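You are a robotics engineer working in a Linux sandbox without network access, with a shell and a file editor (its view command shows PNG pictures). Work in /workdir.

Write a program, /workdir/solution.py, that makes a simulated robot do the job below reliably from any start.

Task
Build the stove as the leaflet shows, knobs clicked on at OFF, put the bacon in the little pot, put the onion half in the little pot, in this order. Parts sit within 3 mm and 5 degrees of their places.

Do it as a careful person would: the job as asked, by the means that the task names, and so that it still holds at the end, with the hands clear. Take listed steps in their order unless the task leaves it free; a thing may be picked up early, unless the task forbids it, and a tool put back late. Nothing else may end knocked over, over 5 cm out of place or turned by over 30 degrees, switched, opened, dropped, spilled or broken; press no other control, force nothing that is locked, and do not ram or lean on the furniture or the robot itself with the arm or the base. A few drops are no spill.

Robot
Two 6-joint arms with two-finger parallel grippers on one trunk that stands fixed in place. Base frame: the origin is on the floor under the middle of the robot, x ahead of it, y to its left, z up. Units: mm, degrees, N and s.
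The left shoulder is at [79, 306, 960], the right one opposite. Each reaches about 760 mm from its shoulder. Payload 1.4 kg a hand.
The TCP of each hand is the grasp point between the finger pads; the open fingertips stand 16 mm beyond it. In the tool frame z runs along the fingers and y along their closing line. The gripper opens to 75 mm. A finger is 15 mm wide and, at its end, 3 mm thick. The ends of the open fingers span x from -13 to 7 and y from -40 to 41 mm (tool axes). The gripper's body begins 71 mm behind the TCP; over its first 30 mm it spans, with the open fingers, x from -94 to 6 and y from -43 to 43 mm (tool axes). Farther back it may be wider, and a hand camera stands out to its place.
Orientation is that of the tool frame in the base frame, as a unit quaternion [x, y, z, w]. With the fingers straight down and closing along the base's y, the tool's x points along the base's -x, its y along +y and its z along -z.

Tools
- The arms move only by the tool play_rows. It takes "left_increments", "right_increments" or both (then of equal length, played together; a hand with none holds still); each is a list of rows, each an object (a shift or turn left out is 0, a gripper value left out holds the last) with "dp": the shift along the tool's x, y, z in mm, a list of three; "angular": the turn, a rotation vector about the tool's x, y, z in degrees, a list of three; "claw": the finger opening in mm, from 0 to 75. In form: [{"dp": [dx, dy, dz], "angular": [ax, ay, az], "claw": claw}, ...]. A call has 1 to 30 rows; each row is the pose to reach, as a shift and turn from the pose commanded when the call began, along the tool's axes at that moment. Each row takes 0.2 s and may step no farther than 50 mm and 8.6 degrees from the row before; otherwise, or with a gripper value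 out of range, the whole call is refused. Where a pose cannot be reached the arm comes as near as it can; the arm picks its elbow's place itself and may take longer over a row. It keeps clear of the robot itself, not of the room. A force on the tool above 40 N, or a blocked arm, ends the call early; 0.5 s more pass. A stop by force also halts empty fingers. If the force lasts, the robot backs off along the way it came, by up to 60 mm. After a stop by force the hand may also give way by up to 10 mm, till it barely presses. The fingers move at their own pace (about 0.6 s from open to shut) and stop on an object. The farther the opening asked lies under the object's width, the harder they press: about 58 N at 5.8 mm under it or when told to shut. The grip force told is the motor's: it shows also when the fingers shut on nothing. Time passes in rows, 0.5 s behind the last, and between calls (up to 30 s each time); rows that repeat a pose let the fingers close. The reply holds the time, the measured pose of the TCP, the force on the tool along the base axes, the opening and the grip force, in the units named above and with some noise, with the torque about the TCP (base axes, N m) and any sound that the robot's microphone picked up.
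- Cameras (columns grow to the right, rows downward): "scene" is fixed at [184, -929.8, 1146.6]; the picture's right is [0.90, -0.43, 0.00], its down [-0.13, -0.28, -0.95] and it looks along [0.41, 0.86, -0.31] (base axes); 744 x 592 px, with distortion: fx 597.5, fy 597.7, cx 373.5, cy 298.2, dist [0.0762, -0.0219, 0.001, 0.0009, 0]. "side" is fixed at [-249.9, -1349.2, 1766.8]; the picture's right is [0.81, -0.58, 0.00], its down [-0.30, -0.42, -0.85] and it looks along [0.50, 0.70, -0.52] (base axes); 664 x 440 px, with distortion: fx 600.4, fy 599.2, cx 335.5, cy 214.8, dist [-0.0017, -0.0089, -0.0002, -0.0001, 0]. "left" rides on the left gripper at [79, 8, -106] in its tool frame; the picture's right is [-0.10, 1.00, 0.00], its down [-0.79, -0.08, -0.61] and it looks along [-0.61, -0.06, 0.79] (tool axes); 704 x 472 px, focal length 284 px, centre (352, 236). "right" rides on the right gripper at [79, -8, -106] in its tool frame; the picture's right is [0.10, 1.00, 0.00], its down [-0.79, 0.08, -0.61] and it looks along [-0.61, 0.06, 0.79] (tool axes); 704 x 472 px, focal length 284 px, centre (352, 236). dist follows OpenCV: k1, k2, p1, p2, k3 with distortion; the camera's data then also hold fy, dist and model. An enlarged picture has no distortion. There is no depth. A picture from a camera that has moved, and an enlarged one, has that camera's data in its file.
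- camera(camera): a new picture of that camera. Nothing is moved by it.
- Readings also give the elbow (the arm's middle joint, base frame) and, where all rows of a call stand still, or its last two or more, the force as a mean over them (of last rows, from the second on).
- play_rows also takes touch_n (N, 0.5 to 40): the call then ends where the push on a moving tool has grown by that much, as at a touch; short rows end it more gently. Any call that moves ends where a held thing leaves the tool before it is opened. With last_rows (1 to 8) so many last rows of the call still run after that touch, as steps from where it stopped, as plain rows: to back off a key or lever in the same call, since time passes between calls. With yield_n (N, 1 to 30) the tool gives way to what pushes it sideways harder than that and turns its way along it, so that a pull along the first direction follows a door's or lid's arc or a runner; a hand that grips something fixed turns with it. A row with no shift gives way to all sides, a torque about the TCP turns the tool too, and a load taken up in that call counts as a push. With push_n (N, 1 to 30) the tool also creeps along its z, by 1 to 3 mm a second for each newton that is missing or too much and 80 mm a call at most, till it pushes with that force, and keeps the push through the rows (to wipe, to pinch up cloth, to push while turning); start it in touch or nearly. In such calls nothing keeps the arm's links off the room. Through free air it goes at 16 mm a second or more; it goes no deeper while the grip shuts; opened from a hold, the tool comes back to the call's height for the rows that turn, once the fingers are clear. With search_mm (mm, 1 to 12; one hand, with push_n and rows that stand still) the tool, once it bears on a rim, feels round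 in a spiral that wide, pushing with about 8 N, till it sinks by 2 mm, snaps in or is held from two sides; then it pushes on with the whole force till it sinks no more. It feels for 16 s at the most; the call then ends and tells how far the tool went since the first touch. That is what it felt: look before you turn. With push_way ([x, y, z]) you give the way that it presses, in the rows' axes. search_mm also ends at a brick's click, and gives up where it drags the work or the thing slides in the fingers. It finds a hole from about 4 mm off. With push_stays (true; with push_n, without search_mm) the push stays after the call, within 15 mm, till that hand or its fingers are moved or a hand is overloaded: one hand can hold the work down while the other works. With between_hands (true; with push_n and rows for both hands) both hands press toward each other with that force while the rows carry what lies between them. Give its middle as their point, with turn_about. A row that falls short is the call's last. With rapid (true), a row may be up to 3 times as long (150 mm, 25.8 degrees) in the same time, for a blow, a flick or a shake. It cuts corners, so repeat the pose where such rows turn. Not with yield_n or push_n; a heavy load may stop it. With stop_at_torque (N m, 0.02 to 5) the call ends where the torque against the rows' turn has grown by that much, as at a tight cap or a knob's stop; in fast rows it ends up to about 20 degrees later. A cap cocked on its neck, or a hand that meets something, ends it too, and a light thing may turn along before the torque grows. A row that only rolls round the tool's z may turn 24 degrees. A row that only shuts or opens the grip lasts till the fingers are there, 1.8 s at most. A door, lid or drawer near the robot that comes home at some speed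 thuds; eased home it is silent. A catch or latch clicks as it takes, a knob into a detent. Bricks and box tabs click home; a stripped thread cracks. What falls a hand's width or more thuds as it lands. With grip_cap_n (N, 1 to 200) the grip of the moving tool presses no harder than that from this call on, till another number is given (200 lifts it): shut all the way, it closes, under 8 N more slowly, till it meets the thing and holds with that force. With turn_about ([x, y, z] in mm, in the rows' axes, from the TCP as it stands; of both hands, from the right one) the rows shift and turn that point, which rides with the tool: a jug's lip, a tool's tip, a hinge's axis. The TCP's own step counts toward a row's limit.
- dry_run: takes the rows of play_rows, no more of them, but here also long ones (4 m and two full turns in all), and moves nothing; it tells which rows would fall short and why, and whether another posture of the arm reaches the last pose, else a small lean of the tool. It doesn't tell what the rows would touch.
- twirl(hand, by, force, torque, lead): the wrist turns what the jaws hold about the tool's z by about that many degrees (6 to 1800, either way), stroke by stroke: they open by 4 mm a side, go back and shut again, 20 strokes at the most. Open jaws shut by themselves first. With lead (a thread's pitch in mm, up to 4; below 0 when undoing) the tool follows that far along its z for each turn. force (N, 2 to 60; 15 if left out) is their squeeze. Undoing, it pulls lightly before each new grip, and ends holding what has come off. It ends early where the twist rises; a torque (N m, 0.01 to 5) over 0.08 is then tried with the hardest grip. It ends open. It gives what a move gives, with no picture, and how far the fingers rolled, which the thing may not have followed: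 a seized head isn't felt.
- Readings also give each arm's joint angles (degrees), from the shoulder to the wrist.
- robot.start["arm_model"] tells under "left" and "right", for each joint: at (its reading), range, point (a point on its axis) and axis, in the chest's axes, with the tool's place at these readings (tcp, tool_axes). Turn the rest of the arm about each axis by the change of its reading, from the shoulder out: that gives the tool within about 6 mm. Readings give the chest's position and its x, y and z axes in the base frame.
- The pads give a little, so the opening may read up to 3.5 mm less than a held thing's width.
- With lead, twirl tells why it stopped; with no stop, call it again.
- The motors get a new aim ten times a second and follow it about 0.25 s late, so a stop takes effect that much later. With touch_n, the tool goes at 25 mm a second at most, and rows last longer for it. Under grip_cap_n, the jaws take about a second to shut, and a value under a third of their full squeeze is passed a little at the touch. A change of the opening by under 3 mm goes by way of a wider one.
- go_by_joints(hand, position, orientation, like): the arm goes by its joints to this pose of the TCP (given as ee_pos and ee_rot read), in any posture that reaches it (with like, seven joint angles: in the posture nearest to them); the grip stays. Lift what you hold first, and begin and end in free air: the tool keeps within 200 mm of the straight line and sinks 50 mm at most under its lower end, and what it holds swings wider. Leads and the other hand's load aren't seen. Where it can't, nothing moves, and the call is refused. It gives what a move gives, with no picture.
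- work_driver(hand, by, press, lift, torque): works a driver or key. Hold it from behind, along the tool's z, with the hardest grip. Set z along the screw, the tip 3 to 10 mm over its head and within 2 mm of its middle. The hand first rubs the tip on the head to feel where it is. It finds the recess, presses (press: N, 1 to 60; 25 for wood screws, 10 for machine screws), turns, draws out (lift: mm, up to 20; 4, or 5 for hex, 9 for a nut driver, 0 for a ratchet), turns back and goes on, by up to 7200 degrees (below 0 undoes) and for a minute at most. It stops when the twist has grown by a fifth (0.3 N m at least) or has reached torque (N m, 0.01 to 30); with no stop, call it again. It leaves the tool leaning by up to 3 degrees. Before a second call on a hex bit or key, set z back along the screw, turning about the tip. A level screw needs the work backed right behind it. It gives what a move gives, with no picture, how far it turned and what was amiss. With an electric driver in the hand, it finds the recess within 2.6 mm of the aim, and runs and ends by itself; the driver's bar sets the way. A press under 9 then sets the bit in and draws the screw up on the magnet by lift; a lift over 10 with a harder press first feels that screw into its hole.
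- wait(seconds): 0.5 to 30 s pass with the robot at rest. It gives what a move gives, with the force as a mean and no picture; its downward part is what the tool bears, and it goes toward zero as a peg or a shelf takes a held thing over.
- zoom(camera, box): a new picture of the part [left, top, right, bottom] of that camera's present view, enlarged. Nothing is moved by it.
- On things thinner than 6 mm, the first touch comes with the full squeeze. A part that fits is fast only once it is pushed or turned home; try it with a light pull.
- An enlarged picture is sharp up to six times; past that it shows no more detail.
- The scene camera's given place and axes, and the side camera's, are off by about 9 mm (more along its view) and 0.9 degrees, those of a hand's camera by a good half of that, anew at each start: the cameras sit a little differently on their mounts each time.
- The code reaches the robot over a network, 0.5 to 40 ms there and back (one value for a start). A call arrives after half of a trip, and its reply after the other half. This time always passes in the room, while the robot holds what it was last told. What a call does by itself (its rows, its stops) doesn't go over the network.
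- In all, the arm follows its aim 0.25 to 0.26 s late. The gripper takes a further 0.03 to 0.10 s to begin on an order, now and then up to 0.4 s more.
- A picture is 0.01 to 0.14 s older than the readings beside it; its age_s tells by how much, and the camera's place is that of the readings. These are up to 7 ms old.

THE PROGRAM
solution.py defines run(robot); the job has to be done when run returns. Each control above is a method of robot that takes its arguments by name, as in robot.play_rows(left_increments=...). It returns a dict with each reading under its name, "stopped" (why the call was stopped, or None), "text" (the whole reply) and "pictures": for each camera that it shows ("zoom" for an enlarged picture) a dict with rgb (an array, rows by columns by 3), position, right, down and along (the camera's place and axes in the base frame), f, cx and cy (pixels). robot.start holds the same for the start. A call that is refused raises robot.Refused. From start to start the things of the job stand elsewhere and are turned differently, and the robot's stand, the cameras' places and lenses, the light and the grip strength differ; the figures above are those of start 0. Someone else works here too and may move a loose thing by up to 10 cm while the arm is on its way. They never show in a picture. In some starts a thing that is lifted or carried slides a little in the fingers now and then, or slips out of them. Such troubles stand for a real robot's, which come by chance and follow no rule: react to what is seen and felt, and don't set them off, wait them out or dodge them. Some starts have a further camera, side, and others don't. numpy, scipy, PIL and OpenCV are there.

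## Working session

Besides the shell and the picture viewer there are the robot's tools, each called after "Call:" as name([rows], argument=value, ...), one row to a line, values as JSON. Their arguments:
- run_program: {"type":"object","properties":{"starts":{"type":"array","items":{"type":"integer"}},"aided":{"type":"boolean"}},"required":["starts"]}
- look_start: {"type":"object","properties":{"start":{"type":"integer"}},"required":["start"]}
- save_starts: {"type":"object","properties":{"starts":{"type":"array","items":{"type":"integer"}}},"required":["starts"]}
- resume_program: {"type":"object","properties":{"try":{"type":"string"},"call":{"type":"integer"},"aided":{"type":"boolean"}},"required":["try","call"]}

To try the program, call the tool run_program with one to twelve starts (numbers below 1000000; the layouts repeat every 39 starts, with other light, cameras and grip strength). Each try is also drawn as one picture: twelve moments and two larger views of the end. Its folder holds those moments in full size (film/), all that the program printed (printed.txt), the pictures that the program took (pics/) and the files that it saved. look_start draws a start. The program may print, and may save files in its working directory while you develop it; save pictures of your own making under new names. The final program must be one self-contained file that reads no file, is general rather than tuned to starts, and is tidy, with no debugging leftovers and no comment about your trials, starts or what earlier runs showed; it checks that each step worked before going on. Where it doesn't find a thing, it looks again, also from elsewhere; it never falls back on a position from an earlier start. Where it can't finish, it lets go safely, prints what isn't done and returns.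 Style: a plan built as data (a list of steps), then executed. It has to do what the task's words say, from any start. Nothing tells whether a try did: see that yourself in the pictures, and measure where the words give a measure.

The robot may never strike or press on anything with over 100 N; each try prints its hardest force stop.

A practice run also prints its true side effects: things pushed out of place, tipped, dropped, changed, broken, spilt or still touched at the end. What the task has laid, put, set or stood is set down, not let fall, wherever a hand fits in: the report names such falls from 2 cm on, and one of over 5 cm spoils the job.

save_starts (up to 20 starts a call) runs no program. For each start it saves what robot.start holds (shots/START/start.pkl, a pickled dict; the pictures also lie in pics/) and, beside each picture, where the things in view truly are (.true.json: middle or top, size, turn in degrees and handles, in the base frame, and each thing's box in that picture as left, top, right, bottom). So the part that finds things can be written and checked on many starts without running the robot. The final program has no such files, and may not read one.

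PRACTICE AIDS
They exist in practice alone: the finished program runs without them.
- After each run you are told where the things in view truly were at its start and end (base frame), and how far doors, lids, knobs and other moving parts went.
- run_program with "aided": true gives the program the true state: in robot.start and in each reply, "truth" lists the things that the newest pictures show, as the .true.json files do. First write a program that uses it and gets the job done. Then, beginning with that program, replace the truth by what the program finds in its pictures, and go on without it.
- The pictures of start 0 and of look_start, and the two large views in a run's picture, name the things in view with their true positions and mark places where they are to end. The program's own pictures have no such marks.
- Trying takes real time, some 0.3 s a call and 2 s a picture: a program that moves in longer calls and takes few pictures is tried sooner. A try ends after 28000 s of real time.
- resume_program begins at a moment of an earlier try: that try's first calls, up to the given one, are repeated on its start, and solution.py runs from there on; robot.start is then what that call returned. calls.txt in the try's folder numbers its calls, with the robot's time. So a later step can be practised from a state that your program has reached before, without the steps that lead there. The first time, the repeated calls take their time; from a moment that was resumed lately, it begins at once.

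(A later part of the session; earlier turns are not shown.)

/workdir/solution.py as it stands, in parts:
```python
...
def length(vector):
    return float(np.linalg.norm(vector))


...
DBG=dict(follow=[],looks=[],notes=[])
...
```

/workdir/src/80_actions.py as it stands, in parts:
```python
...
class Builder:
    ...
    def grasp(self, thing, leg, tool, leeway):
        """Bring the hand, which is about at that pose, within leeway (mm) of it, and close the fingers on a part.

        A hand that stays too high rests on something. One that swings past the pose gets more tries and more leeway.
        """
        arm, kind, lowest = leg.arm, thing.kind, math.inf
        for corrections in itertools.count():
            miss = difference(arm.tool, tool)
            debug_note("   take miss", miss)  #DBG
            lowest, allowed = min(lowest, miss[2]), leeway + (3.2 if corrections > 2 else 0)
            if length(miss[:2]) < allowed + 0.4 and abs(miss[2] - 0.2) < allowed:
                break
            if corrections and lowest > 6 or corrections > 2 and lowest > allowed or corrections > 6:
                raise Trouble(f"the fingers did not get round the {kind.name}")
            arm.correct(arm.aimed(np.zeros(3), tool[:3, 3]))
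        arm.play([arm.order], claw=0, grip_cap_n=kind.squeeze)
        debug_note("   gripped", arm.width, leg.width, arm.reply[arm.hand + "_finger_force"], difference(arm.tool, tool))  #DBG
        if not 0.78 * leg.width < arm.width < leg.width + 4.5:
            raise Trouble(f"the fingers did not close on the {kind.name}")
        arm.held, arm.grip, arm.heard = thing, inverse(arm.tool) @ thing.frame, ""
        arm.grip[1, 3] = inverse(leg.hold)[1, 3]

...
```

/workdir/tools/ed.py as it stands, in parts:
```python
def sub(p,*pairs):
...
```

Call:
run_program(starts=[585,546,507,468,780,819,858,897,936,809,848,587], aided=true)

```text
start 585: the program ran to its end; ended at 892 s after 424 calls; force stops 0; side effects: none; picture: runs/061_start585/film.png
truly, at the start (base frame, mm): table stove middle [632.0, 75.0, 775.0], turned -88.0 degrees; alloy ring base middle [485.0, 305.0, 758.0], turned -90.0 degrees; brass flame ring middle [456.0, 82.0, 746.0], turned -32.0 degrees; black flame cover middle [498.0, -145.0, 756.0], turned 89.0 degrees; pan support middle [478.0, 448.0, 774.0], turned -69.0 degrees; alloy ring base middle [466.0, 210.0, 749.0], turned 96.0 degrees; brass flame ring middle [465.0, -63.0, 746.0], turned 143.0 degrees; black flame cover middle [605.0, -153.0, 756.0], turned 65.0 degrees; pan support middle [670.0, 448.0, 774.0], turned -45.0 degrees; little pot middle [693.0, -379.0, 776.0], turned 139.0 degrees; stove knob middle [449.0, -246.0, 762.0], turned 13.0 degrees; stove knob middle [525.0, -262.0, 762.0], turned 9.0 degrees; bacon middle [417.0, -318.0, 758.0], turned 14.0 degrees; onion half middle [541.0, -363.0, 763.0], turned -166.0 degrees; little pot board middle [600.0, -240.0, 759.0], turned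 -90.0 degrees; stove grate board middle [600.0, 390.0, 759.0], turned -90.0 degrees
truly, at the end (base frame, mm): table stove middle [632.0, 75.0, 775.0], turned -88.0 degrees; alloy ring base middle [656.0, 158.0, 806.0], turned -98.0 degrees; brass flame ring middle [661.0, -5.0, 815.0], turned -46.0 degrees; black flame cover middle [656.0, 157.0, 823.0], turned 130.0 degrees; pan support middle [662.0, -5.0, 817.0], turned -88.0 degrees; alloy ring base middle [662.0, -5.0, 806.0], turned 66.0 degrees; brass flame ring middle [656.0, 157.0, 815.0], turned 173.0 degrees; black flame cover middle [661.0, -5.0, 823.0], turned 67.0 degrees; pan support middle [656.0, 159.0, 817.0], turned -88.0 degrees; little pot middle [662.0, -5.0, 870.0], turned 93.0 degrees; stove knob middle [558.0, 28.0, 809.0], turned -87.0 degrees; stove knob middle [554.0, 117.0, 809.0], turned -87.0 degrees; bacon middle [657.0, -31.0, 859.0], turned 36.0 degrees; little pot top [662.0, -5.0, 846.0], turned -87.0 degrees; onion half middle [691.0, 2.0, 860.0], turned -136.0 degrees; stove grate board middle [600.0, 390.0, 759.0], turned -90.0 degrees
truly, parts that move: green mailer right front ear turns from 90 (shut) to 0 (open) degrees: -0 at the start, -0 to -0 on the way, -0 at the end; green mailer left front ear turns from 90 (shut) to 0 (open) degrees: -0 at the start, -0 to -0 on the way, -0 at the end; green mailer front wall turns from 90 (shut) to 0 (open) degrees: 0 at the start, 0 to 0 on the way, 0 at the end
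the right arm did not get there: stopped in row 16 (right hand): the held thing left the tool; the commanded pose is now the measured one
the right arm did not get there: stopped in row 9 (right hand): the held thing left the tool; the commanded pose is now the measured one
the fingers did not get round the black cover
the right arm did not get there: stopped in row 12 (right hand): the held thing left the tool; the commanded pose is now the measured one

start 546: the program ran to its end; ended at 899 s after 413 calls; force stops 0; side effects: bacon was let fall 2 cm into its place; onion half was let fall 3 cm into its place; picture: runs/061_start546/film.png
truly, at the start (base frame, mm): table stove middle [632.0, 75.0, 775.0], turned -88.0 degrees; alloy ring base middle [485.0, 305.0, 758.0], turned -90.0 degrees; brass flame ring middle [456.0, 82.0, 746.0], turned -32.0 degrees; black flame cover middle [498.0, -145.0, 756.0], turned 89.0 degrees; pan support middle [478.0, 448.0, 774.0], turned -69.0 degrees; alloy ring base middle [466.0, 210.0, 749.0], turned 96.0 degrees; brass flame ring middle [465.0, -63.0, 746.0], turned 143.0 degrees; black flame cover middle [605.0, -153.0, 756.0], turned 65.0 degrees; pan support middle [670.0, 448.0, 774.0], turned -45.0 degrees; little pot middle [693.0, -379.0, 776.0], turned 139.0 degrees; stove knob middle [449.0, -246.0, 762.0], turned 13.0 degrees; stove knob middle [525.0, -262.0, 762.0], turned 9.0 degrees; bacon middle [417.0, -318.0, 758.0], turned 14.0 degrees; little pot top [693.0, -375.0, 752.0], turned -41.0 degrees; onion half middle [541.0, -363.0, 763.0], turned -166.0 degrees; stove grate board middle [600.0, 390.0, 759.0], turned -90.0 degrees
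truly, at the end (base frame, mm): table stove middle [632.0, 75.0, 775.0], turned -88.0 degrees; alloy ring base middle [656.0, 158.0, 806.0], turned -98.0 degrees; brass flame ring middle [662.0, -5.0, 815.0], turned -47.0 degrees; black flame cover middle [655.0, 157.0, 823.0], turned 121.0 degrees; pan support middle [663.0, -5.0, 817.0], turned -88.0 degrees; alloy ring base middle [663.0, -5.0, 806.0], turned 67.0 degrees; brass flame ring middle [656.0, 157.0, 815.0], turned 175.0 degrees; black flame cover middle [662.0, -5.0, 823.0], turned 77.0 degrees; pan support middle [656.0, 159.0, 817.0], turned -88.0 degrees; little pot middle [661.0, -6.0, 870.0], turned -88.0 degrees; stove knob middle [554.0, 118.0, 809.0], turned -87.0 degrees; stove knob middle [558.0, 28.0, 809.0], turned -87.0 degrees; bacon middle [655.0, -32.0, 859.0], turned 32.0 degrees; little pot top [661.0, -6.0, 846.0], turned 92.0 degrees; onion half middle [690.0, 0.0, 860.0], turned -137.0 degrees
truly, parts that move: green mailer front wall turns from 90 (shut) to 0 (open) degrees: 0 at the start, 0 to 0 on the way, 0 at the end
the little pot does not sit right
the little pot does not sit right

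start 507: the program ran to its end; ended at 863 s after 403 calls; force stops 0; side effects: bacon was let fall 3 cm into its place; onion half was let fall 3 cm into its place; picture: runs/061_start507/film.png
truly, at the start (base frame, mm): table stove middle [632.0, 75.0, 775.0], turned -88.0 degrees; alloy ring base middle [485.0, 305.0, 758.0], turned -90.0 degrees; brass flame ring middle [456.0, 82.0, 746.0], turned -32.0 degrees; black flame cover middle [498.0, -145.0, 756.0], turned 89.0 degrees; pan support middle [478.0, 448.0, 774.0], turned -69.0 degrees; alloy ring base middle [466.0, 210.0, 749.0], turned 96.0 degrees; brass flame ring middle [465.0, -63.0, 746.0], turned 143.0 degrees; black flame cover middle [605.0, -153.0, 756.0], turned 65.0 degrees; pan support middle [670.0, 448.0, 774.0], turned -45.0 degrees; little pot middle [693.0, -379.0, 776.0], turned 139.0 degrees; stove knob middle [449.0, -246.0, 762.0], turned 13.0 degrees; stove knob middle [525.0, -262.0, 762.0], turned 9.0 degrees; bacon middle [417.0, -318.0, 758.0], turned 14.0 degrees; little pot top [693.0, -375.0, 752.0], turned -41.0 degrees; onion half middle [541.0, -363.0, 763.0], turned -166.0 degrees; stove grate board middle [600.0, 390.0, 759.0], turned -90.0 degrees
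truly, at the end (base frame, mm): table stove middle [632.0, 75.0, 775.0], turned -88.0 degrees; alloy ring base middle [656.0, 158.0, 806.0], turned -98.0 degrees; brass flame ring middle [661.0, -5.0, 815.0], turned -60.0 degrees; black flame cover middle [655.0, 157.0, 823.0], turned 121.0 degrees; pan support middle [662.0, -5.0, 817.0], turned -88.0 degrees; alloy ring base middle [662.0, -5.0, 806.0], turned 67.0 degrees; brass flame ring middle [656.0, 157.0, 815.0], turned 165.0 degrees; black flame cover middle [661.0, -5.0, 823.0], turned 77.0 degrees; pan support middle [656.0, 159.0, 817.0], turned -88.0 degrees; little pot middle [663.0, -6.0, 870.0], turned -90.0 degrees; stove knob middle [554.0, 118.0, 809.0], turned -88.0 degrees; stove knob middle [558.0, 28.0, 809.0], turned -87.0 degrees; bacon middle [662.0, -33.0, 859.0], turned 30.0 degrees; little pot top [663.0, -6.0, 846.0], turned 90.0 degrees; onion half middle [693.0, 2.0, 860.0], turned -137.0 degrees
truly, parts that move: green mailer front wall turns from 90 (shut) to 0 (open) degrees: 0 at the start, 0 to 0 on the way, 0 at the end
the little pot does not show in the hand as it was taken
the little pot does not sit right

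start 468: the program ran to its end; ended at 1104 s after 529 calls; force stops 0; side effects: bacon was let fall 2 cm into its place; onion half was let fall 3 cm into its place; picture: runs/061_start468/film.png
truly, at the start (base frame, mm): table stove middle [632.0, 75.0, 775.0], turned -88.0 degrees; alloy ring base middle [485.0, 305.0, 758.0], turned -90.0 degrees; brass flame ring middle [456.0, 82.0, 746.0], turned -32.0 degrees; black flame cover middle [498.0, -145.0, 756.0], turned 89.0 degrees; pan support middle [478.0, 448.0, 774.0], turned -69.0 degrees; alloy ring base middle [466.0, 210.0, 749.0], turned 96.0 degrees; brass flame ring middle [465.0, -63.0, 746.0], turned 143.0 degrees; black flame cover middle [605.0, -153.0, 756.0], turned 65.0 degrees; pan support middle [670.0, 448.0, 774.0], turned -45.0 degrees; little pot middle [693.0, -379.0, 776.0], turned 139.0 degrees; stove knob middle [449.0, -246.0, 762.0], turned 13.0 degrees; stove knob middle [525.0, -262.0, 762.0], turned 9.0 degrees; bacon middle [417.0, -318.0, 758.0], turned 14.0 degrees; little pot top [693.0, -375.0, 752.0], turned -41.0 degrees; onion half middle [541.0, -363.0, 763.0], turned -166.0 degrees; stove grate board middle [600.0, 390.0, 759.0], turned -90.0 degrees
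truly, at the end (base frame, mm): table stove middle [632.0, 75.0, 775.0], turned -88.0 degrees; alloy ring base middle [657.0, 158.0, 806.0], turned -97.0 degrees; brass flame ring middle [662.0, -5.0, 815.0], turned -31.0 degrees; black flame cover middle [659.0, 158.0, 823.0], turned 117.0 degrees; pan support middle [663.0, -4.0, 817.0], turned -88.0 degrees; alloy ring base middle [662.0, -5.0, 806.0], turned 67.0 degrees; brass flame ring middle [658.0, 158.0, 815.0], turned 171.0 degrees; black flame cover middle [661.0, -6.0, 823.0], turned 61.0 degrees; pan support middle [656.0, 158.0, 817.0], turned -88.0 degrees; little pot middle [663.0, -6.0, 870.0], turned 91.0 degrees; stove knob middle [558.0, 28.0, 809.0], turned -87.0 degrees; stove knob middle [554.0, 118.0, 809.0], turned -87.0 degrees; bacon middle [656.0, -32.0, 859.0], turned 31.0 degrees; little pot top [663.0, -6.0, 846.0], turned -89.0 degrees; onion half middle [691.0, 1.0, 860.0], turned -136.0 degrees
truly, parts that move: green mailer front wall turns from 90 (shut) to 0 (open) degrees: 0 at the start, 0 to 0 on the way, 0 at the end
the right arm did not get there: stopped in row 8 (right hand): the held thing left the tool; the commanded pose is now the measured one
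the pan support does not sit right
the little pot is not where it was
the little pot does not sit right
the little pot does not sit right
the little pot does not sit right

start 780: the program ran to its end; ended at 845 s after 409 calls; force stops 0; side effects: bacon was let fall 2 cm into its place; onion half was let fall 3 cm into its place; picture: runs/061_start780/film.png
truly, at the start (base frame, mm): table stove middle [632.0, 75.0, 775.0], turned -88.0 degrees; alloy ring base middle [485.0, 305.0, 758.0], turned -90.0 degrees; brass flame ring middle [456.0, 82.0, 746.0], turned -32.0 degrees; black flame cover middle [498.0, -145.0, 756.0], turned 89.0 degrees; pan support middle [478.0, 448.0, 774.0], turned -69.0 degrees; alloy ring base middle [466.0, 210.0, 749.0], turned 96.0 degrees; brass flame ring middle [465.0, -63.0, 746.0], turned 143.0 degrees; black flame cover middle [605.0, -153.0, 756.0], turned 65.0 degrees; pan support middle [670.0, 448.0, 774.0], turned -45.0 degrees; little pot middle [693.0, -379.0, 776.0], turned 139.0 degrees; stove knob middle [449.0, -246.0, 762.0], turned 13.0 degrees; stove knob middle [525.0, -262.0, 762.0], turned 9.0 degrees; bacon middle [417.0, -318.0, 758.0], turned 14.0 degrees; little pot top [693.0, -375.0, 752.0], turned -41.0 degrees; onion half middle [541.0, -363.0, 763.0], turned -166.0 degrees; stove grate board middle [600.0, 390.0, 759.0], turned -90.0 degrees
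truly, at the end (base frame, mm): table stove middle [632.0, 75.0, 775.0], turned -88.0 degrees; alloy ring base middle [656.0, 158.0, 806.0], turned -98.0 degrees; brass flame ring middle [662.0, -6.0, 815.0], turned -49.0 degrees; black flame cover middle [655.0, 157.0, 823.0], turned 121.0 degrees; pan support middle [662.0, -5.0, 817.0], turned -88.0 degrees; alloy ring base middle [662.0, -5.0, 806.0], turned 68.0 degrees; brass flame ring middle [656.0, 158.0, 815.0], turned 175.0 degrees; black flame cover middle [661.0, -5.0, 823.0], turned 77.0 degrees; pan support middle [656.0, 159.0, 817.0], turned -88.0 degrees; little pot middle [661.0, -5.0, 870.0], turned 93.0 degrees; stove knob middle [558.0, 28.0, 809.0], turned -89.0 degrees; stove knob middle [554.0, 118.0, 809.0], turned -87.0 degrees; bacon middle [659.0, -31.0, 859.0], turned 38.0 degrees; little pot top [661.0, -5.0, 846.0], turned -87.0 degrees; onion half middle [690.0, 4.0, 860.0], turned -137.0 degrees
the little pot does not sit right

start 819: the program ran to its end; ended at 977 s after 461 calls; force stops 0; side effects: bacon was let fall 3 cm into its place; picture: runs/061_start819/film.png
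truly, at the start (base frame, mm): table stove middle [632.0, 75.0, 775.0], turned -88.0 degrees; alloy ring base middle [485.0, 305.0, 758.0], turned -90.0 degrees; brass flame ring middle [456.0, 82.0, 746.0], turned -32.0 degrees; black flame cover middle [498.0, -145.0, 756.0], turned 89.0 degrees; pan support middle [478.0, 448.0, 774.0], turned -69.0 degrees; alloy ring base middle [466.0, 210.0, 749.0], turned 96.0 degrees; brass flame ring middle [465.0, -63.0, 746.0], turned 143.0 degrees; black flame cover middle [605.0, -153.0, 756.0], turned 65.0 degrees; pan support middle [670.0, 448.0, 774.0], turned -45.0 degrees; little pot middle [693.0, -379.0, 776.0], turned 139.0 degrees; stove knob middle [449.0, -246.0, 762.0], turned 13.0 degrees; stove knob middle [525.0, -262.0, 762.0], turned 9.0 degrees; bacon middle [417.0, -318.0, 758.0], turned 14.0 degrees; little pot top [693.0, -375.0, 752.0], turned -41.0 degrees; onion half middle [541.0, -363.0, 763.0], turned -166.0 degrees; stove grate board middle [600.0, 390.0, 759.0], turned -90.0 degrees
truly, at the end (base frame, mm): table stove middle [632.0, 75.0, 775.0], turned -88.0 degrees; alloy ring base middle [656.0, 158.0, 806.0], turned -97.0 degrees; brass flame ring middle [656.0, 157.0, 815.0], turned -9.0 degrees; black flame cover middle [655.0, 157.0, 823.0], turned 121.0 degrees; pan support middle [663.0, -5.0, 817.0], turned -88.0 degrees; alloy ring base middle [662.0, -5.0, 806.0], turned 67.0 degrees; brass flame ring middle [661.0, -6.0, 815.0], turned 146.0 degrees; black flame cover middle [661.0, -6.0, 823.0], turned 77.0 degrees; pan support middle [656.0, 159.0, 817.0], turned -88.0 degrees; little pot middle [663.0, -5.0, 870.0], turned 93.0 degrees; stove knob middle [554.0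, 117.0, 809.0], turned -87.0 degrees; stove knob middle [558.0, 28.0, 809.0], turned -88.0 degrees; bacon middle [664.0, -34.0, 859.0], turned 29.0 degrees; little pot top [663.0, -5.0, 846.0], turned -87.0 degrees; onion half middle [692.0, 3.0, 860.0], turned -135.0 degrees
truly, parts that move: green mailer front wall turns from 90 (shut) to 0 (open) degrees: 0 at the start, 0 to 0 on the way, 0 at the end
the little pot does not sit right
the little pot does not sit right
the little pot does not sit right

start 858: the program ran to its end; ended at 905 s after 413 calls; force stops 0; side effects: onion half was let fall 3 cm into its place; picture: runs/061_start858/film.png
truly, at the start (base frame, mm): table stove middle [632.0, 75.0, 775.0], turned -88.0 degrees; alloy ring base middle [485.0, 305.0, 758.0], turned -90.0 degrees; brass flame ring middle [456.0, 82.0, 746.0], turned -32.0 degrees; black flame cover middle [498.0, -145.0, 756.0], turned 89.0 degrees; pan support middle [478.0, 448.0, 774.0], turned -69.0 degrees; alloy ring base middle [466.0, 210.0, 749.0], turned 96.0 degrees; brass flame ring middle [465.0, -63.0, 746.0], turned 143.0 degrees; black flame cover middle [605.0, -153.0, 756.0], turned 65.0 degrees; pan support middle [670.0, 448.0, 774.0], turned -45.0 degrees; little pot middle [693.0, -379.0, 776.0], turned 139.0 degrees; stove knob middle [449.0, -246.0, 762.0], turned 13.0 degrees; stove knob middle [525.0, -262.0, 762.0], turned 9.0 degrees; bacon middle [417.0, -318.0, 758.0], turned 14.0 degrees; little pot top [693.0, -375.0, 752.0], turned -41.0 degrees; onion half middle [541.0, -363.0, 763.0], turned -166.0 degrees; stove grate board middle [600.0, 390.0, 759.0], turned -90.0 degrees
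truly, at the end (base frame, mm): table stove middle [632.0, 75.0, 775.0], turned -88.0 degrees; alloy ring base middle [663.0, -6.0, 806.0], turned -138.0 degrees; brass flame ring middle [663.0, -6.0, 815.0], turned -50.0 degrees; black flame cover middle [656.0, 157.0, 823.0], turned 120.0 degrees; pan support middle [662.0, -5.0, 817.0], turned -88.0 degrees; alloy ring base middle [657.0, 158.0, 806.0], turned 97.0 degrees; brass flame ring middle [657.0, 157.0, 815.0], turned 175.0 degrees; black flame cover middle [663.0, -5.0, 823.0], turned 67.0 degrees; pan support middle [656.0, 159.0, 817.0], turned -88.0 degrees; little pot middle [662.0, -5.0, 870.0], turned 93.0 degrees; stove knob middle [558.0, 28.0, 809.0], turned -87.0 degrees; stove knob middle [554.0, 118.0, 809.0], turned -84.0 degrees; bacon middle [660.0, -32.0, 859.0], turned 30.0 degrees; little pot top [662.0, -5.0, 846.0], turned -87.0 degrees; onion half middle [691.0, 2.0, 860.0], turned -139.0 degrees
the little pot is not where it was
the little pot does not sit right
the bacon cannot be carried to its place from where it seems to be

start 897: the program ran to its end; ended at 979 s after 471 calls; force stops 0; side effects: onion half was let fall 2 cm into its place; picture: runs/061_start897/film.png
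truly, at the start (base frame, mm): table stove middle [632.0, 75.0, 775.0], turned -88.0 degrees; alloy ring base middle [485.0, 305.0, 758.0], turned -90.0 degrees; brass flame ring middle [456.0, 82.0, 746.0], turned -32.0 degrees; black flame cover middle [498.0, -145.0, 756.0], turned 89.0 degrees; pan support middle [478.0, 448.0, 774.0], turned -69.0 degrees; alloy ring base middle [466.0, 210.0, 749.0], turned 96.0 degrees; brass flame ring middle [465.0, -63.0, 746.0], turned 143.0 degrees; black flame cover middle [605.0, -153.0, 756.0], turned 65.0 degrees; pan support middle [670.0, 448.0, 774.0], turned -45.0 degrees; little pot middle [693.0, -379.0, 776.0], turned 139.0 degrees; stove knob middle [449.0, -246.0, 762.0], turned 13.0 degrees; stove knob middle [525.0, -262.0, 762.0], turned 9.0 degrees; bacon middle [417.0, -318.0, 758.0], turned 14.0 degrees; little pot top [693.0, -375.0, 752.0], turned -41.0 degrees; onion half middle [541.0, -363.0, 763.0], turned -166.0 degrees; stove grate board middle [600.0, 390.0, 759.0], turned -90.0 degrees
truly, at the end (base frame, mm): table stove middle [632.0, 75.0, 775.0], turned -88.0 degrees; alloy ring base middle [656.0, 158.0, 806.0], turned -98.0 degrees; brass flame ring middle [656.0, 158.0, 815.0], turned -20.0 degrees; black flame cover middle [655.0, 157.0, 823.0], turned 121.0 degrees; pan support middle [662.0, -5.0, 817.0], turned -88.0 degrees; alloy ring base middle [662.0, -5.0, 806.0], turned 67.0 degrees; brass flame ring middle [662.0, -5.0, 815.0], turned 155.0 degrees; black flame cover middle [661.0, -6.0, 823.0], turned 76.0 degrees; pan support middle [656.0, 159.0, 817.0], turned -88.0 degrees; little pot middle [662.0, -5.0, 870.0], turned 92.0 degrees; stove knob middle [558.0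, 28.0, 809.0], turned -87.0 degrees; stove knob middle [554.0, 118.0, 809.0], turned -87.0 degrees; bacon middle [667.0, -34.0, 859.0], turned 30.0 degrees; little pot top [662.0, -5.0, 846.0], turned -88.0 degrees; onion half middle [691.0, 2.0, 860.0], turned -124.0 degrees
the little pot does not sit right
the little pot does not sit right
the little pot does not sit right

start 936: the program ran to its end; ended at 739 s after 343 calls; force stops 0; side effects: onion half was let fall 4 cm into its place; picture: runs/061_start936/film.png
truly, at the start (base frame, mm): table stove middle [632.0, 75.0, 775.0], turned -88.0 degrees; alloy ring base middle [485.0, 305.0, 758.0], turned -90.0 degrees; brass flame ring middle [456.0, 82.0, 746.0], turned -32.0 degrees; black flame cover middle [498.0, -145.0, 756.0], turned 89.0 degrees; pan support middle [478.0, 448.0, 774.0], turned -69.0 degrees; alloy ring base middle [466.0, 210.0, 749.0], turned 96.0 degrees; brass flame ring middle [465.0, -63.0, 746.0], turned 143.0 degrees; black flame cover middle [605.0, -153.0, 756.0], turned 65.0 degrees; pan support middle [670.0, 448.0, 774.0], turned -45.0 degrees; little pot middle [693.0, -379.0, 776.0], turned 139.0 degrees; stove knob middle [449.0, -246.0, 762.0], turned 13.0 degrees; stove knob middle [525.0, -262.0, 762.0], turned 9.0 degrees; bacon middle [417.0, -318.0, 758.0], turned 14.0 degrees; little pot top [693.0, -375.0, 752.0], turned -41.0 degrees; onion half middle [541.0, -363.0, 763.0], turned -166.0 degrees; stove grate board middle [600.0, 390.0, 759.0], turned -90.0 degrees
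truly, at the end (base frame, mm): table stove middle [632.0, 75.0, 775.0], turned -88.0 degrees; alloy ring base middle [656.0, 158.0, 806.0], turned -97.0 degrees; brass flame ring middle [662.0, -5.0, 815.0], turned -49.0 degrees; black flame cover middle [655.0, 157.0, 823.0], turned 121.0 degrees; pan support middle [662.0, -5.0, 817.0], turned -88.0 degrees; alloy ring base middle [662.0, -5.0, 806.0], turned 67.0 degrees; brass flame ring middle [655.0, 158.0, 815.0], turned 175.0 degrees; black flame cover middle [661.0, -5.0, 823.0], turned 78.0 degrees; pan support middle [656.0, 158.0, 817.0], turned -88.0 degrees; little pot middle [663.0, -6.0, 870.0], turned 94.0 degrees; stove knob middle [554.0, 118.0, 809.0], turned -87.0 degrees; stove knob middle [558.0, 28.0, 809.0], turned -87.0 degrees; bacon middle [689.0, -11.0, 859.0], turned 123.0 degrees; little pot top [663.0, -6.0, 846.0], turned -86.0 degrees; onion half middle [647.0, -11.0, 860.0], turned -142.0 degrees

start 809: the program ran to its end; ended at 891 s after 439 calls; force stops 0; side effects: bacon was let fall 3 cm into its place; onion half was let fall 3 cm into its place; picture: runs/061_start809/film.png
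truly, at the start (base frame, mm): table stove middle [635.0, 75.0, 775.0], turned -90.0 degrees; alloy ring base middle [450.0, 326.0, 758.0], turned -7.0 degrees; brass flame ring middle [579.0, 300.0, 755.0], turned 20.0 degrees; black flame cover middle [543.0, -151.0, 756.0], turned 177.0 degrees; pan support middle [494.0, 527.0, 772.0], turned 85.0 degrees; alloy ring base middle [477.0, 226.0, 749.0], turned -2.0 degrees; brass flame ring middle [469.0, 12.0, 746.0], turned 96.0 degrees; black flame cover middle [433.0, -161.0, 753.0], turned -103.0 degrees; pan support middle [670.0, 448.0, 774.0], turned -45.0 degrees; little pot middle [673.0, -291.0, 777.0], turned -89.0 degrees; stove knob middle [402.0, -262.0, 753.0], turned 65.0 degrees; stove knob middle [531.0, -241.0, 762.0], turned -50.0 degrees; bacon middle [491.0, -392.0, 758.0], turned -13.0 degrees; little pot top [673.0, -291.0, 753.0], turned 91.0 degrees; onion half middle [562.0, -361.0, 763.0], turned -38.0 degrees; little pot board middle [605.0, -244.0, 759.0], turned -89.0 degrees
truly, at the end (base frame, mm): table stove middle [635.0, 75.0, 775.0], turned -90.0 degrees; alloy ring base middle [662.0, 157.0, 806.0], turned -48.0 degrees; brass flame ring middle [662.0, 157.0, 815.0], turned 11.0 degrees; black flame cover middle [661.0, 157.0, 823.0], turned -175.0 degrees; pan support middle [662.0, 158.0, 817.0], turned 0.0 degrees; alloy ring base middle [663.0, -7.0, 806.0], turned -37.0 degrees; brass flame ring middle [662.0, -7.0, 815.0], turned 97.0 degrees; black flame cover middle [662.0, -7.0, 823.0], turned -64.0 degrees; pan support middle [663.0, -6.0, 817.0], turned -90.0 degrees; little pot middle [664.0, -7.0, 870.0], turned -90.0 degrees; stove knob middle [559.0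, 30.0, 809.0], turned -90.0 degrees; stove knob middle [559.0, 120.0, 809.0], turned -89.0 degrees; bacon middle [663.0, -32.0, 859.0], turned 45.0 degrees; little pot top [664.0, -7.0, 846.0], turned 90.0 degrees; onion half middle [694.0, 0.0, 860.0], turned -3.0 degrees; stove grate board middle [600.0, 390.0, 759.0], turned -90.0 degrees
the little pot does not sit right
the little pot does not sit right
the little pot does not sit right

start 848: the program ran to its end; ended at 862 s after 429 calls; force stops 0; side effects: none; picture: runs/061_start848/film.png
truly, at the start (base frame, mm): table stove middle [635.0, 75.0, 775.0], turned -90.0 degrees; alloy ring base middle [450.0, 326.0, 758.0], turned -7.0 degrees; brass flame ring middle [579.0, 300.0, 755.0], turned 20.0 degrees; black flame cover middle [543.0, -151.0, 756.0], turned 177.0 degrees; pan support middle [494.0, 527.0, 772.0], turned 85.0 degrees; alloy ring base middle [477.0, 226.0, 749.0], turned -2.0 degrees; brass flame ring middle [469.0, 12.0, 746.0], turned 96.0 degrees; black flame cover middle [433.0, -161.0, 753.0], turned -103.0 degrees; pan support middle [670.0, 448.0, 774.0], turned -45.0 degrees; little pot middle [673.0, -291.0, 777.0], turned -89.0 degrees; stove knob middle [402.0, -262.0, 753.0], turned 65.0 degrees; stove knob middle [531.0, -241.0, 762.0], turned -50.0 degrees; bacon middle [491.0, -392.0, 758.0], turned -13.0 degrees; little pot top [673.0, -291.0, 753.0], turned 91.0 degrees; onion half middle [562.0, -361.0, 763.0], turned -38.0 degrees; little pot board middle [605.0, -244.0, 759.0], turned -89.0 degrees
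truly, at the end (base frame, mm): table stove middle [635.0, 75.0, 775.0], turned -90.0 degrees; alloy ring base middle [663.0, 156.0, 806.0], turned -29.0 degrees; brass flame ring middle [664.0, -6.0, 815.0], turned -43.0 degrees; black flame cover middle [663.0, 155.0, 823.0], turned -174.0 degrees; pan support middle [662.0, 157.0, 817.0], turned 0.0 degrees; alloy ring base middle [663.0, -7.0, 806.0], turned -43.0 degrees; brass flame ring middle [663.0, 156.0, 815.0], turned 115.0 degrees; black flame cover middle [665.0, -6.0, 823.0], turned -73.0 degrees; pan support middle [662.0, -6.0, 817.0], turned -90.0 degrees; little pot middle [664.0, -6.0, 870.0], turned -90.0 degrees; stove knob middle [559.0, 30.0, 809.0], turned -90.0 degrees; stove knob middle [559.0, 120.0, 809.0], turned -90.0 degrees; bacon middle [663.0, -31.0, 859.0], turned 44.0 degrees; little pot top [664.0, -6.0, 846.0], turned 90.0 degrees; onion half middle [693.0, 2.0, 860.0], turned -7.0 degrees; stove grate board middle [600.0, 390.0, 759.0], turned -90.0 degrees
the left arm did not get there: stopped in row 13 (left hand): the held thing left the tool; the commanded pose is now the measured one
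the little pot is not where it was
the little pot does not sit right

start 587: the program ran to its end; ended at 680 s after 313 calls; force stops 0; side effects: none; picture: runs/061_start587/film.png
truly, at the start (base frame, mm): table stove middle [418.0, 173.0, 775.0], turned 93.0 degrees; alloy ring base middle [285.0, 405.0, 758.0], turned -90.0 degrees; brass flame ring middle [513.0, 398.0, 755.0], turned -46.0 degrees; black flame cover middle [235.0, -198.0, 755.0], turned -121.0 degrees; pan support middle [282.0, 549.0, 774.0], turned -175.0 degrees; alloy ring base middle [377.0, 405.0, 758.0], turned -90.0 degrees; brass flame ring middle [237.0, 158.0, 746.0], turned -59.0 degrees; black flame cover middle [462.0, -48.0, 756.0], turned -90.0 degrees; pan support middle [470.0, 548.0, 774.0], turned -45.0 degrees; little pot middle [468.0, -188.0, 777.0], turned -90.0 degrees; stove knob middle [232.0, -117.0, 760.0], turned 58.0 degrees; stove knob middle [343.0, -128.0, 762.0], turned -90.0 degrees; bacon middle [258.0, -317.0, 753.0], turned -105.0 degrees; little pot top [468.0, -188.0, 753.0], turned 90.0 degrees; onion half middle [350.0, -266.0, 763.0], turned -143.0 degrees; little pot board middle [400.0, -140.0, 759.0], turned -90.0 degrees
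truly, at the end (base frame, mm): table stove middle [418.0, 173.0, 775.0], turned 93.0 degrees; alloy ring base middle [385.0, 253.0, 806.0], turned -155.0 degrees; brass flame ring middle [394.0, 89.0, 815.0], turned -81.0 degrees; black flame cover middle [384.0, 252.0, 823.0], turned -88.0 degrees; pan support middle [394.0, 91.0, 817.0], turned 94.0 degrees; alloy ring base middle [394.0, 90.0, 806.0], turned -145.0 degrees; brass flame ring middle [384.0, 253.0, 815.0], turned -54.0 degrees; black flame cover middle [394.0, 89.0, 823.0], turned -75.0 degrees; pan support middle [385.0, 253.0, 817.0], turned -87.0 degrees; little pot middle [386.0, 254.0, 870.0], turned -87.0 degrees; stove knob middle [492.0, 222.0, 809.0], turned 92.0 degrees; stove knob middle [496.0, 132.0, 809.0], turned 93.0 degrees; bacon middle [360.0, 262.0, 859.0], turned -13.0 degrees; little pot top [386.0, 254.0, 846.0], turned 93.0 degrees; onion half middle [406.0, 248.0, 860.0], turned -82.0 degrees; stove grate board middle [400.0, 490.0, 759.0], turned -90.0 degrees
the left arm did not get there: out of reach
```

```bash
cd /workdir && python - <<'EOF'
import glob,re
rows=[]; takes=[]
for f in sorted(glob.glob('runs/061*/dbg.txt')):
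    final=True; last=None; kind=''; n=[]
    for l in open(f):
        if l.startswith(' leg'): final='final True' in l; kind=' '.join(l.split()[1:3])
        if 'take miss' in l: n.append(float(re.findall(r'-?\d+\.\d*',l)[2]))
        elif n:
            if len(n)>4 or 'TROUBLE' in l: takes.append((f.split('/')[1],kind,n,l.strip()[:30]))
            n=[]
        if 'lowered' in l and not final: last=float(re.findall(r'-?\d+\.\d*',l)[2])
        if l.startswith(('STEP','TROUBLE')) and last is not None:
            rows.append((last,kind,f.split('/')[1][-3:])); last=None
rows.sort(reverse=True); print(rows[:8]); [print(t) for t in takes]
EOF
awk '/STEP put a black cover on the left/{f=1} /STEP put the little pot/{f=0} f' runs/061_start468/dbg.txt | grep -v "line up\|kept\|   stove" | cut -c1-170
```

```text
[(7.3, 'little pot', '546'), (6.46, 'little pot', '507'), (6.35, 'brass ring', '585'), (6.18, 'little pot', '819'), (5.83, 'little pot', '585'), (5.7, 'brass ring', '546'), (5.5, 'little pot', '897'), (5.22, 'brass ring', '507')]
('061_start546', 'little pot', [-6.39, -5.86, 4.77, -6.02, 4.25], 'gripped 4.50 3.50 58.40 [ 3.53')
('061_start585', 'black cover', [-2.5, -1.74, 0.12, 1.33, 3.53, 4.51, 5.72, 6.85], 'TROUBLE the fingers did not ge')
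STEP put a black cover on the left ring 494.90
 leg black cover left 7.72 tilt 47.00 final True [ 47.7   65.2   62.77   6.68 103.3   12.34] [16.82 57.87 60.48 14.33 94.86  4.19]
   inspect #48 black cover 0.67 99 [ -8.28 -24.03   3.65  -0.8   -0.75   0.  ] lean 0.55 z 752.65
 leg black cover left 4.68 tilt 47.00 final True [48.31 66.52 59.83  6.63 96.63  5.63] [16.82 57.87 60.48 14.33 94.86  4.19]
   inspect #49 black cover 0.69 100 [-0.5  -0.46 -0.57 -0.72 -0.53  0.  ] lean 0.90 z 752.08
 leg black cover left 4.75 tilt 44.00 final True [48.26 68.91 53.21 13.85 96.3   5.93] [16.73 60.65 53.32 21.7  94.57  4.37]
   take miss [ 6.21  2.   -2.06 -0.4  -0.25  0.44]
   take miss [ 5.48  0.14 -2.15 -0.91  0.31 -0.19]
   take miss [ 4.23  0.6  -0.93 -1.31  1.63 -1.13]
   take miss [ 2.58  1.17  0.05 -1.56  2.99 -1.98]
   gripped 54.80 56 57.50 [ 2.07  1.67  0.04 -1.48  3.27 -2.11]
   in hand #50 black cover 0.72 81 [-0.93  0.24  0.01  0.1  -1.3  -0.82] lean 0.40 z 835.20
   lowered [ 3.83 -0.81 -0.33 -0.53  0.89 -0.82] (-8.40 -0.40 3.10)
   check #51 black cover 0.81 102 [ 0.6   3.56 -0.61  0.05  0.09 -0.  ] lean 0.11 z 819.86
      TRUE black cover [-0.01  1.88] z 823.00 yaw 0.00 tilt 0
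   check #52 black cover 0.85 110 [ 0.2   3.96 -0.87 -0.27  0.54 -0.  ] lean 0.60 z 817.92
      TRUE black cover [-0.01  1.88] z 823.00 yaw 0.00 tilt 0
   check #53 black cover 0.85 111 [ 0.54  3.   -0.11 -0.23  0.65 -0.  ] lean 0.69 z 817.24
      TRUE black cover [-0.01  1.88] z 823.00 yaw 0.00 tilt 0
STEP put a black cover on the right ring 534.74
 leg black cover right 28.25 tilt 33.00 final False [ 10.96  66.64  53.79  33.25  69.06 -34.09] [ 8.74 47.54 91.75  8.5  88.91 -1.15]
   inspect #54 black cover 0.83 110 [  0.76 -18.53   4.85  -0.35   0.21   0.  ] lean 0.27 z 750.40
 leg black cover right 23.33 tilt 28.00 final False [ 11.67  66.94  51.29  35.79  81.1  -16.43] [12.33 51.89 81.8  19.09 90.65  1.96]
   take miss [-0.3  -0.57 -1.76 -0.08  0.2  -0.23]
   take miss [-0.18 -0.33 -2.32  0.01  0.13 -0.19]
   take miss [ 0.92 -0.09  1.24  0.08 -0.22 -0.19]
   gripped 54.40 56 57.90 [ 0.81 -0.11  1.35  0.08 -0.24 -0.19]
   in hand #55 black cover 0.86 77 [ 0.04  0.01  0.05 -0.25 -0.91  0.26] lean 0.85 z 766.12
   lowered [ 1.37 -0.03  2.77  0.08 -0.34 -0.15] (-3.70 -1.30 3.20)
   lowered [ 1.41 -0.02  2.8   0.08 -0.36 -0.15] (-3.40 -0.70 4.90)
STEP put a black cover on the right ring 566.75
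 leg black cover right 13.37 tilt 53.00 final True [ 12.75  44.32 113.48 -30.04  91.88   1.86] [24.36 66.39 49.19 12.17 93.35  3.13]
   inspect #56 black cover 0.76 96 [ 0.18 -0.01  3.03  0.28 -1.27  0.  ] lean 1.30 z 750.07
 leg black cover right 7.85 tilt 53.00 final True [ 12.75  44.16 113.44 -29.85  91.88   1.86] [24.36 66.54 49.36 11.85 93.35  3.13]
   take miss [ 0.38 -0.41 -0.06  0.18 -0.14 -0.17]
   gripped 55.00 56 57.40 [ 0.38 -0.22 -0.26  0.18 -0.16 -0.14]
   in hand #57 black cover 0.63 56 [ 0.98 -0.17  0.78  0.27  0.27 -0.19] lean 0.86 z 837.13
   lowered [-0.69 -0.53 -0.98 -0.26 -0.11  0.07] (-2.20 -1.30 1.30)
   check #58 black cover 0.80 98 [ 0.34 -1.46  0.1   1.11  0.39 -0.  ] lean 1.17 z 817.54
      TRUE black cover [-0.04 -1.84] z 823.00 yaw 0.00 tilt 0
   check #59 black cover 0.83 109 [ 0.41 -0.98 -0.24 -0.03  0.5   0.  ] lean 0.50 z 816.31
      TRUE black cover [-0.04 -1.84] z 823.00 yaw 0.00 tilt 0
STEP put a pan support round the left burner 591.63
 leg pan support left 6.89 tilt 37.00 final True [-15.91  57.47  66.67  19.35  80.67 -12.89] [  8.67  59.69  50.72  37.86  69.3  -30.33]
   inspect #60 pan support 0.72 445 [ 13.58 -19.61   2.45  -0.16   0.06  -2.01] lean 0.09 z 748.83
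 leg pan support left 4.40 tilt 37.00 final True [-14.02  59.87  61.34  22.4   80.44 -12.87] [  8.67  59.69  50.72  37.86  69.3  -30.33]
   inspect #61 pan support 0.73 456 [-0.24 -0.44 -0.29  0.06  0.   -0.  ] lean 0.06 z 748.54
 leg pan support left 5.39 tilt 37.00 final True [-13.98  59.8   61.55  22.26  80.46 -12.84] [  8.67  59.69  50.72  37.86  69.3  -30.33]
   take miss [ 2.65  2.92 -6.56  0.18  0.51  0.44]
   take miss [-2.81  0.87 -9.06 -0.42  2.15  0.27]
   take miss [ 0.86  1.24 -1.17 -0.34  1.23  0.17]
   gripped 6.60 6.40 57.50 [ 0.88  0.89 -0.8  -0.41  1.19  0.05]
   in hand #62 pan support 0.62 330 [ 3.51  0.05  1.54  0.48  3.41 -0.11] lean 4.30 z 808.82
   lowered [ 5.51 -0.16  2.95 -1.31  1.24 -0.3 ] (-10.20 0.60 0.80)
   lowered [ 5.61  0.49  2.58 -1.39  1.18 -0.26] (-0.40 -0.50 -1.90)
   check #63 pan support 0.63 386 [-0.32  8.04  2.69 -3.03 -0.62 -0.11] lean 3.09 z 795.47
      TRUE pan support [-1.8   7.95] z 820.00 yaw 0.00 tilt 3
   check #64 pan support 0.65 397 [-0.72  7.6   3.52 -2.46 -0.28  0.16] lean 2.48 z 795.69
      TRUE pan support [-1.8   7.95] z 820.00 yaw 0.00 tilt 3
TROUBLE the pan support does not sit right
STEP put a pan support round the left burner 643.34
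 leg pan support left 8.35 tilt 41.00 final True [  7.54  61.46  47.29  38.44  66.32 -29.39] [  7.9   56.15  59.59  29.13  66.95 -29.59]
   inspect #65 pan support 0.59 393 [-0.32  0.61 -2.06 -0.35  0.33 -0.17] lean 2.86 z 794.43
 leg pan support left 6.17 tilt 41.00 final True [  7.3   62.01  46.66  38.85  65.77 -29.54] [  7.9   56.15  59.59  29.13  66.95 -29.59]
   take miss [ 0.83  0.94 -0.19  0.23 -0.11 -0.07]
   gripped 6.80 6.40 57.70 [ 0.77  0.46 -0.27  0.13 -0.12 -0.15]
   in hand #66 pan support 0.66 334 [ 1.09 -0.31 -0.04  0.29  0.19  0.31] lean 1.23 z 811.50
   lowered [-1.37 -0.31 -1.23 -0.31  0.44 -0.23] (0.50 1.10 -0.30)
   check #67 pan support 0.65 374 [ 0.3   0.49  0.3   0.11 -0.02 -0.17] lean 0.11 z 792.51
      TRUE pan support [-0.11 -1.12] z 817.00 yaw 0.00 tilt 0
STEP put a pan support round the right burner 679.05
 leg pan support left 9.90 tilt 47.00 final True [-34.51  29.53 121.76  -1.79  51.75 -47.19] [ 23.5   64.19  48.24  22.29  74.99 -14.89]
   inspect #68 pan support 0.71 435 [17.06 -4.93  3.98 -0.03  0.19 -1.94] lean 0.19 z 752.50
 leg pan support left 7.61 tilt 47.00 final True [-32.85  31.49 116.74   1.76  51.58 -47.49] [ 23.5   64.19  48.24  22.29  74.99 -14.89]
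   take miss [ 0.93  0.51  0.44  0.52 -0.42 -0.2 ]
   gripped 7.00 6.40 58.40 [ 0.91  0.09  0.35  0.41 -0.42 -0.3 ]
   in hand #69 pan support 0.61 337 [ 1.12 -0.2   1.05  0.14  0.17  0.78] lean 1.47 z 805.88
   lowered [-1.04 -0.06 -2.22  0.33  0.74  0.1 ] (-2.40 1.10 -0.90)
   check #70 pan support 0.68 362 [-1.35  1.   -0.06 -0.12 -0.08  0.36] lean 0.15 z 792.48
      TRUE pan support [-1.97  0.22] z 817.00 yaw 0.00 tilt 0
   check #71 pan support 0.66 361 [-1.21  0.93  0.7  -0.01 -0.01  0.49] lean 0.01 z 792.77
      TRUE pan support [-1.97  0.22] z 817.00 yaw 0.00 tilt 0
```

```bash
cd /workdir && grep -B9 "TROUBLE the fingers" runs/061_start585/dbg.txt | cut -c1-70; grep -B5 "gripped 4.50 3.50 58.40 \[ 3.53" runs/061_start546/dbg.txt | cut -c1-70; cd tools && python - <<'EOF'
from ed import sub
sub('80_actions.py',
('''            if length(miss[:2]) < allowed + 0.4 and abs(miss[2] - 0.2) < allowed:
                break
            if corrections and lowest > 6 or corrections > 2 and lowest > allowed or corrections > 6:
''','''            aside = length(miss[:2]) - 0.4
            if max(aside, abs(miss[2] - 0.2)) < allowed:
                break
            if corrections and lowest > 6 or corrections > 2 and max(lowest, aside) > allowed or corrections > 6:
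'''),
('''        A hand that stays too high rests on something. One that swings past the pose gets more tries and more leeway.
''','''        A hand that stays too high or aside is blocked. One that swings up and down gets more tries and more leeway.
'''))
EOF
cd .. && python tools/build.py final && python -m py_compile solution.py && cp solution.py final_062.py && cp -r src src_062 && python tools/unused.py; awk 'length>120' solution.py | wc -l; grep -c "DBG\|truth\|pickle\|debug" solution.py; diff final_058.py solution.py
```

```text
 leg black cover left 4.45 tilt 44.00 final True [45.39 67.74 55.8  12
   take miss [ 9.65  3.94 -2.5  -0.44 -0.38  0.69]
   take miss [ 9.61  2.61 -1.74 -1.34  0.98 -0.46]
   take miss [ 9.31  3.05  0.12 -2.5   2.79 -1.9 ]
   take miss [ 7.58  3.62  1.33 -3.56  4.72 -3.53]
   take miss [ 7.07  4.1   3.53 -4.86  6.4  -4.98]
   take miss [ 6.91  3.6   4.51 -6.21  7.8  -6.25]
   take miss [ 6.34  1.85  5.72 -7.83  9.16 -7.67]
   take miss [ 4.29  0.51  6.85 -9.17 10.62 -9.05]
TROUBLE the fingers did not get round the black cover
   take miss [-0.61 -0.82 -6.39 -0.2   0.33  0.08]
   take miss [ 0.12 -0.35 -5.86 -0.1   0.17  0.1 ]
   take miss [ 0.79  0.08  4.77  0.33 -0.67  0.11]
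   take miss [ 0.04 -0.4  -6.02 -0.13  0.23  0.1 ]
   take miss [ 3.82  1.67  4.25  0.4  -0.81  0.11]
   gripped 4.50 3.50 58.40 [ 3.53  1.17  4.75  0.21 -0.66 -0.1 ]
2307 lines
once: ['run']
colour_match unused {'total'}
0
0
1715c1715,1718
<     """The next carry of a part in a step. If it leans so that no hand can take it squarely, it counts as level."""
---
>     """The next carry of a part in a step. If it leans so that no hand can take it squarely, it counts as level.
> 
>     If it has missed its seat and stands just out of reach, it counts as nearer; the hand makes up for that by leaning.
>     """
1719a1723,1726
>     if is_unsafe(leg, step) and thing.misses:
>         frame, thing.frame = thing.frame, shift(x=-8) @ thing.frame
>         leg = plan_leg(scene, arms, thing, goals_of(scene, arms, step, thing), inertia)
>         thing.frame = frame
2013,2015c2020,2025
<         """Bring the hand, which is about at that pose, within leeway (mm) of it, and close the fingers on a part."""
<         arm, kind = leg.arm, thing.kind
<         for corrections in range(3):
---
>         """Bring the hand, which is about at that pose, within leeway (mm) of it, and close the fingers on a part.
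> 
>         A hand that stays too high or aside is blocked. One that swings up and down gets more tries and more leeway.
>         """
>         arm, kind, lowest = leg.arm, thing.kind, math.inf
>         for corrections in itertools.count():
2017c2027,2029
<             if length(miss[:2]) < leeway + 0.4 and abs(miss[2] - 0.2) < leeway or miss[2] > 6 and corrections:
---
>             lowest, allowed = min(lowest, miss[2]), leeway + (3.2 if corrections > 2 else 0)
>             aside = length(miss[:2]) - 0.4
>             if max(aside, abs(miss[2] - 0.2)) < allowed:
2018a2031,2032
>             if corrections and lowest > 6 or corrections > 2 and max(lowest, aside) > allowed or corrections > 6:
>                 raise Trouble(f"the fingers did not get round the {kind.name}")
2020,2022d2033
<         miss = difference(arm.tool, tool)
<         if max(length(miss[:2]), abs(miss[2])) > leeway + 3.4:
<             raise Trouble(f"the fingers did not get round the {kind.name}")
2078c2089,2092
<         """Carry the held part to its landing and let it go there, at last where it has gone down farthest."""
---
>         """Carry the held part to its landing and let it go there, at last where it has gone down farthest.
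> 
>         Heights are known less well on the table than on the stove, so a part may touch down sooner there.
>         """
2092c2106
<             if miss[2] < 7 and not (probe and (on_guide or off_centre)):
---
>             if miss[2] < (7 if leg.final else 15) and not (probe and (on_guide or off_centre)):
```

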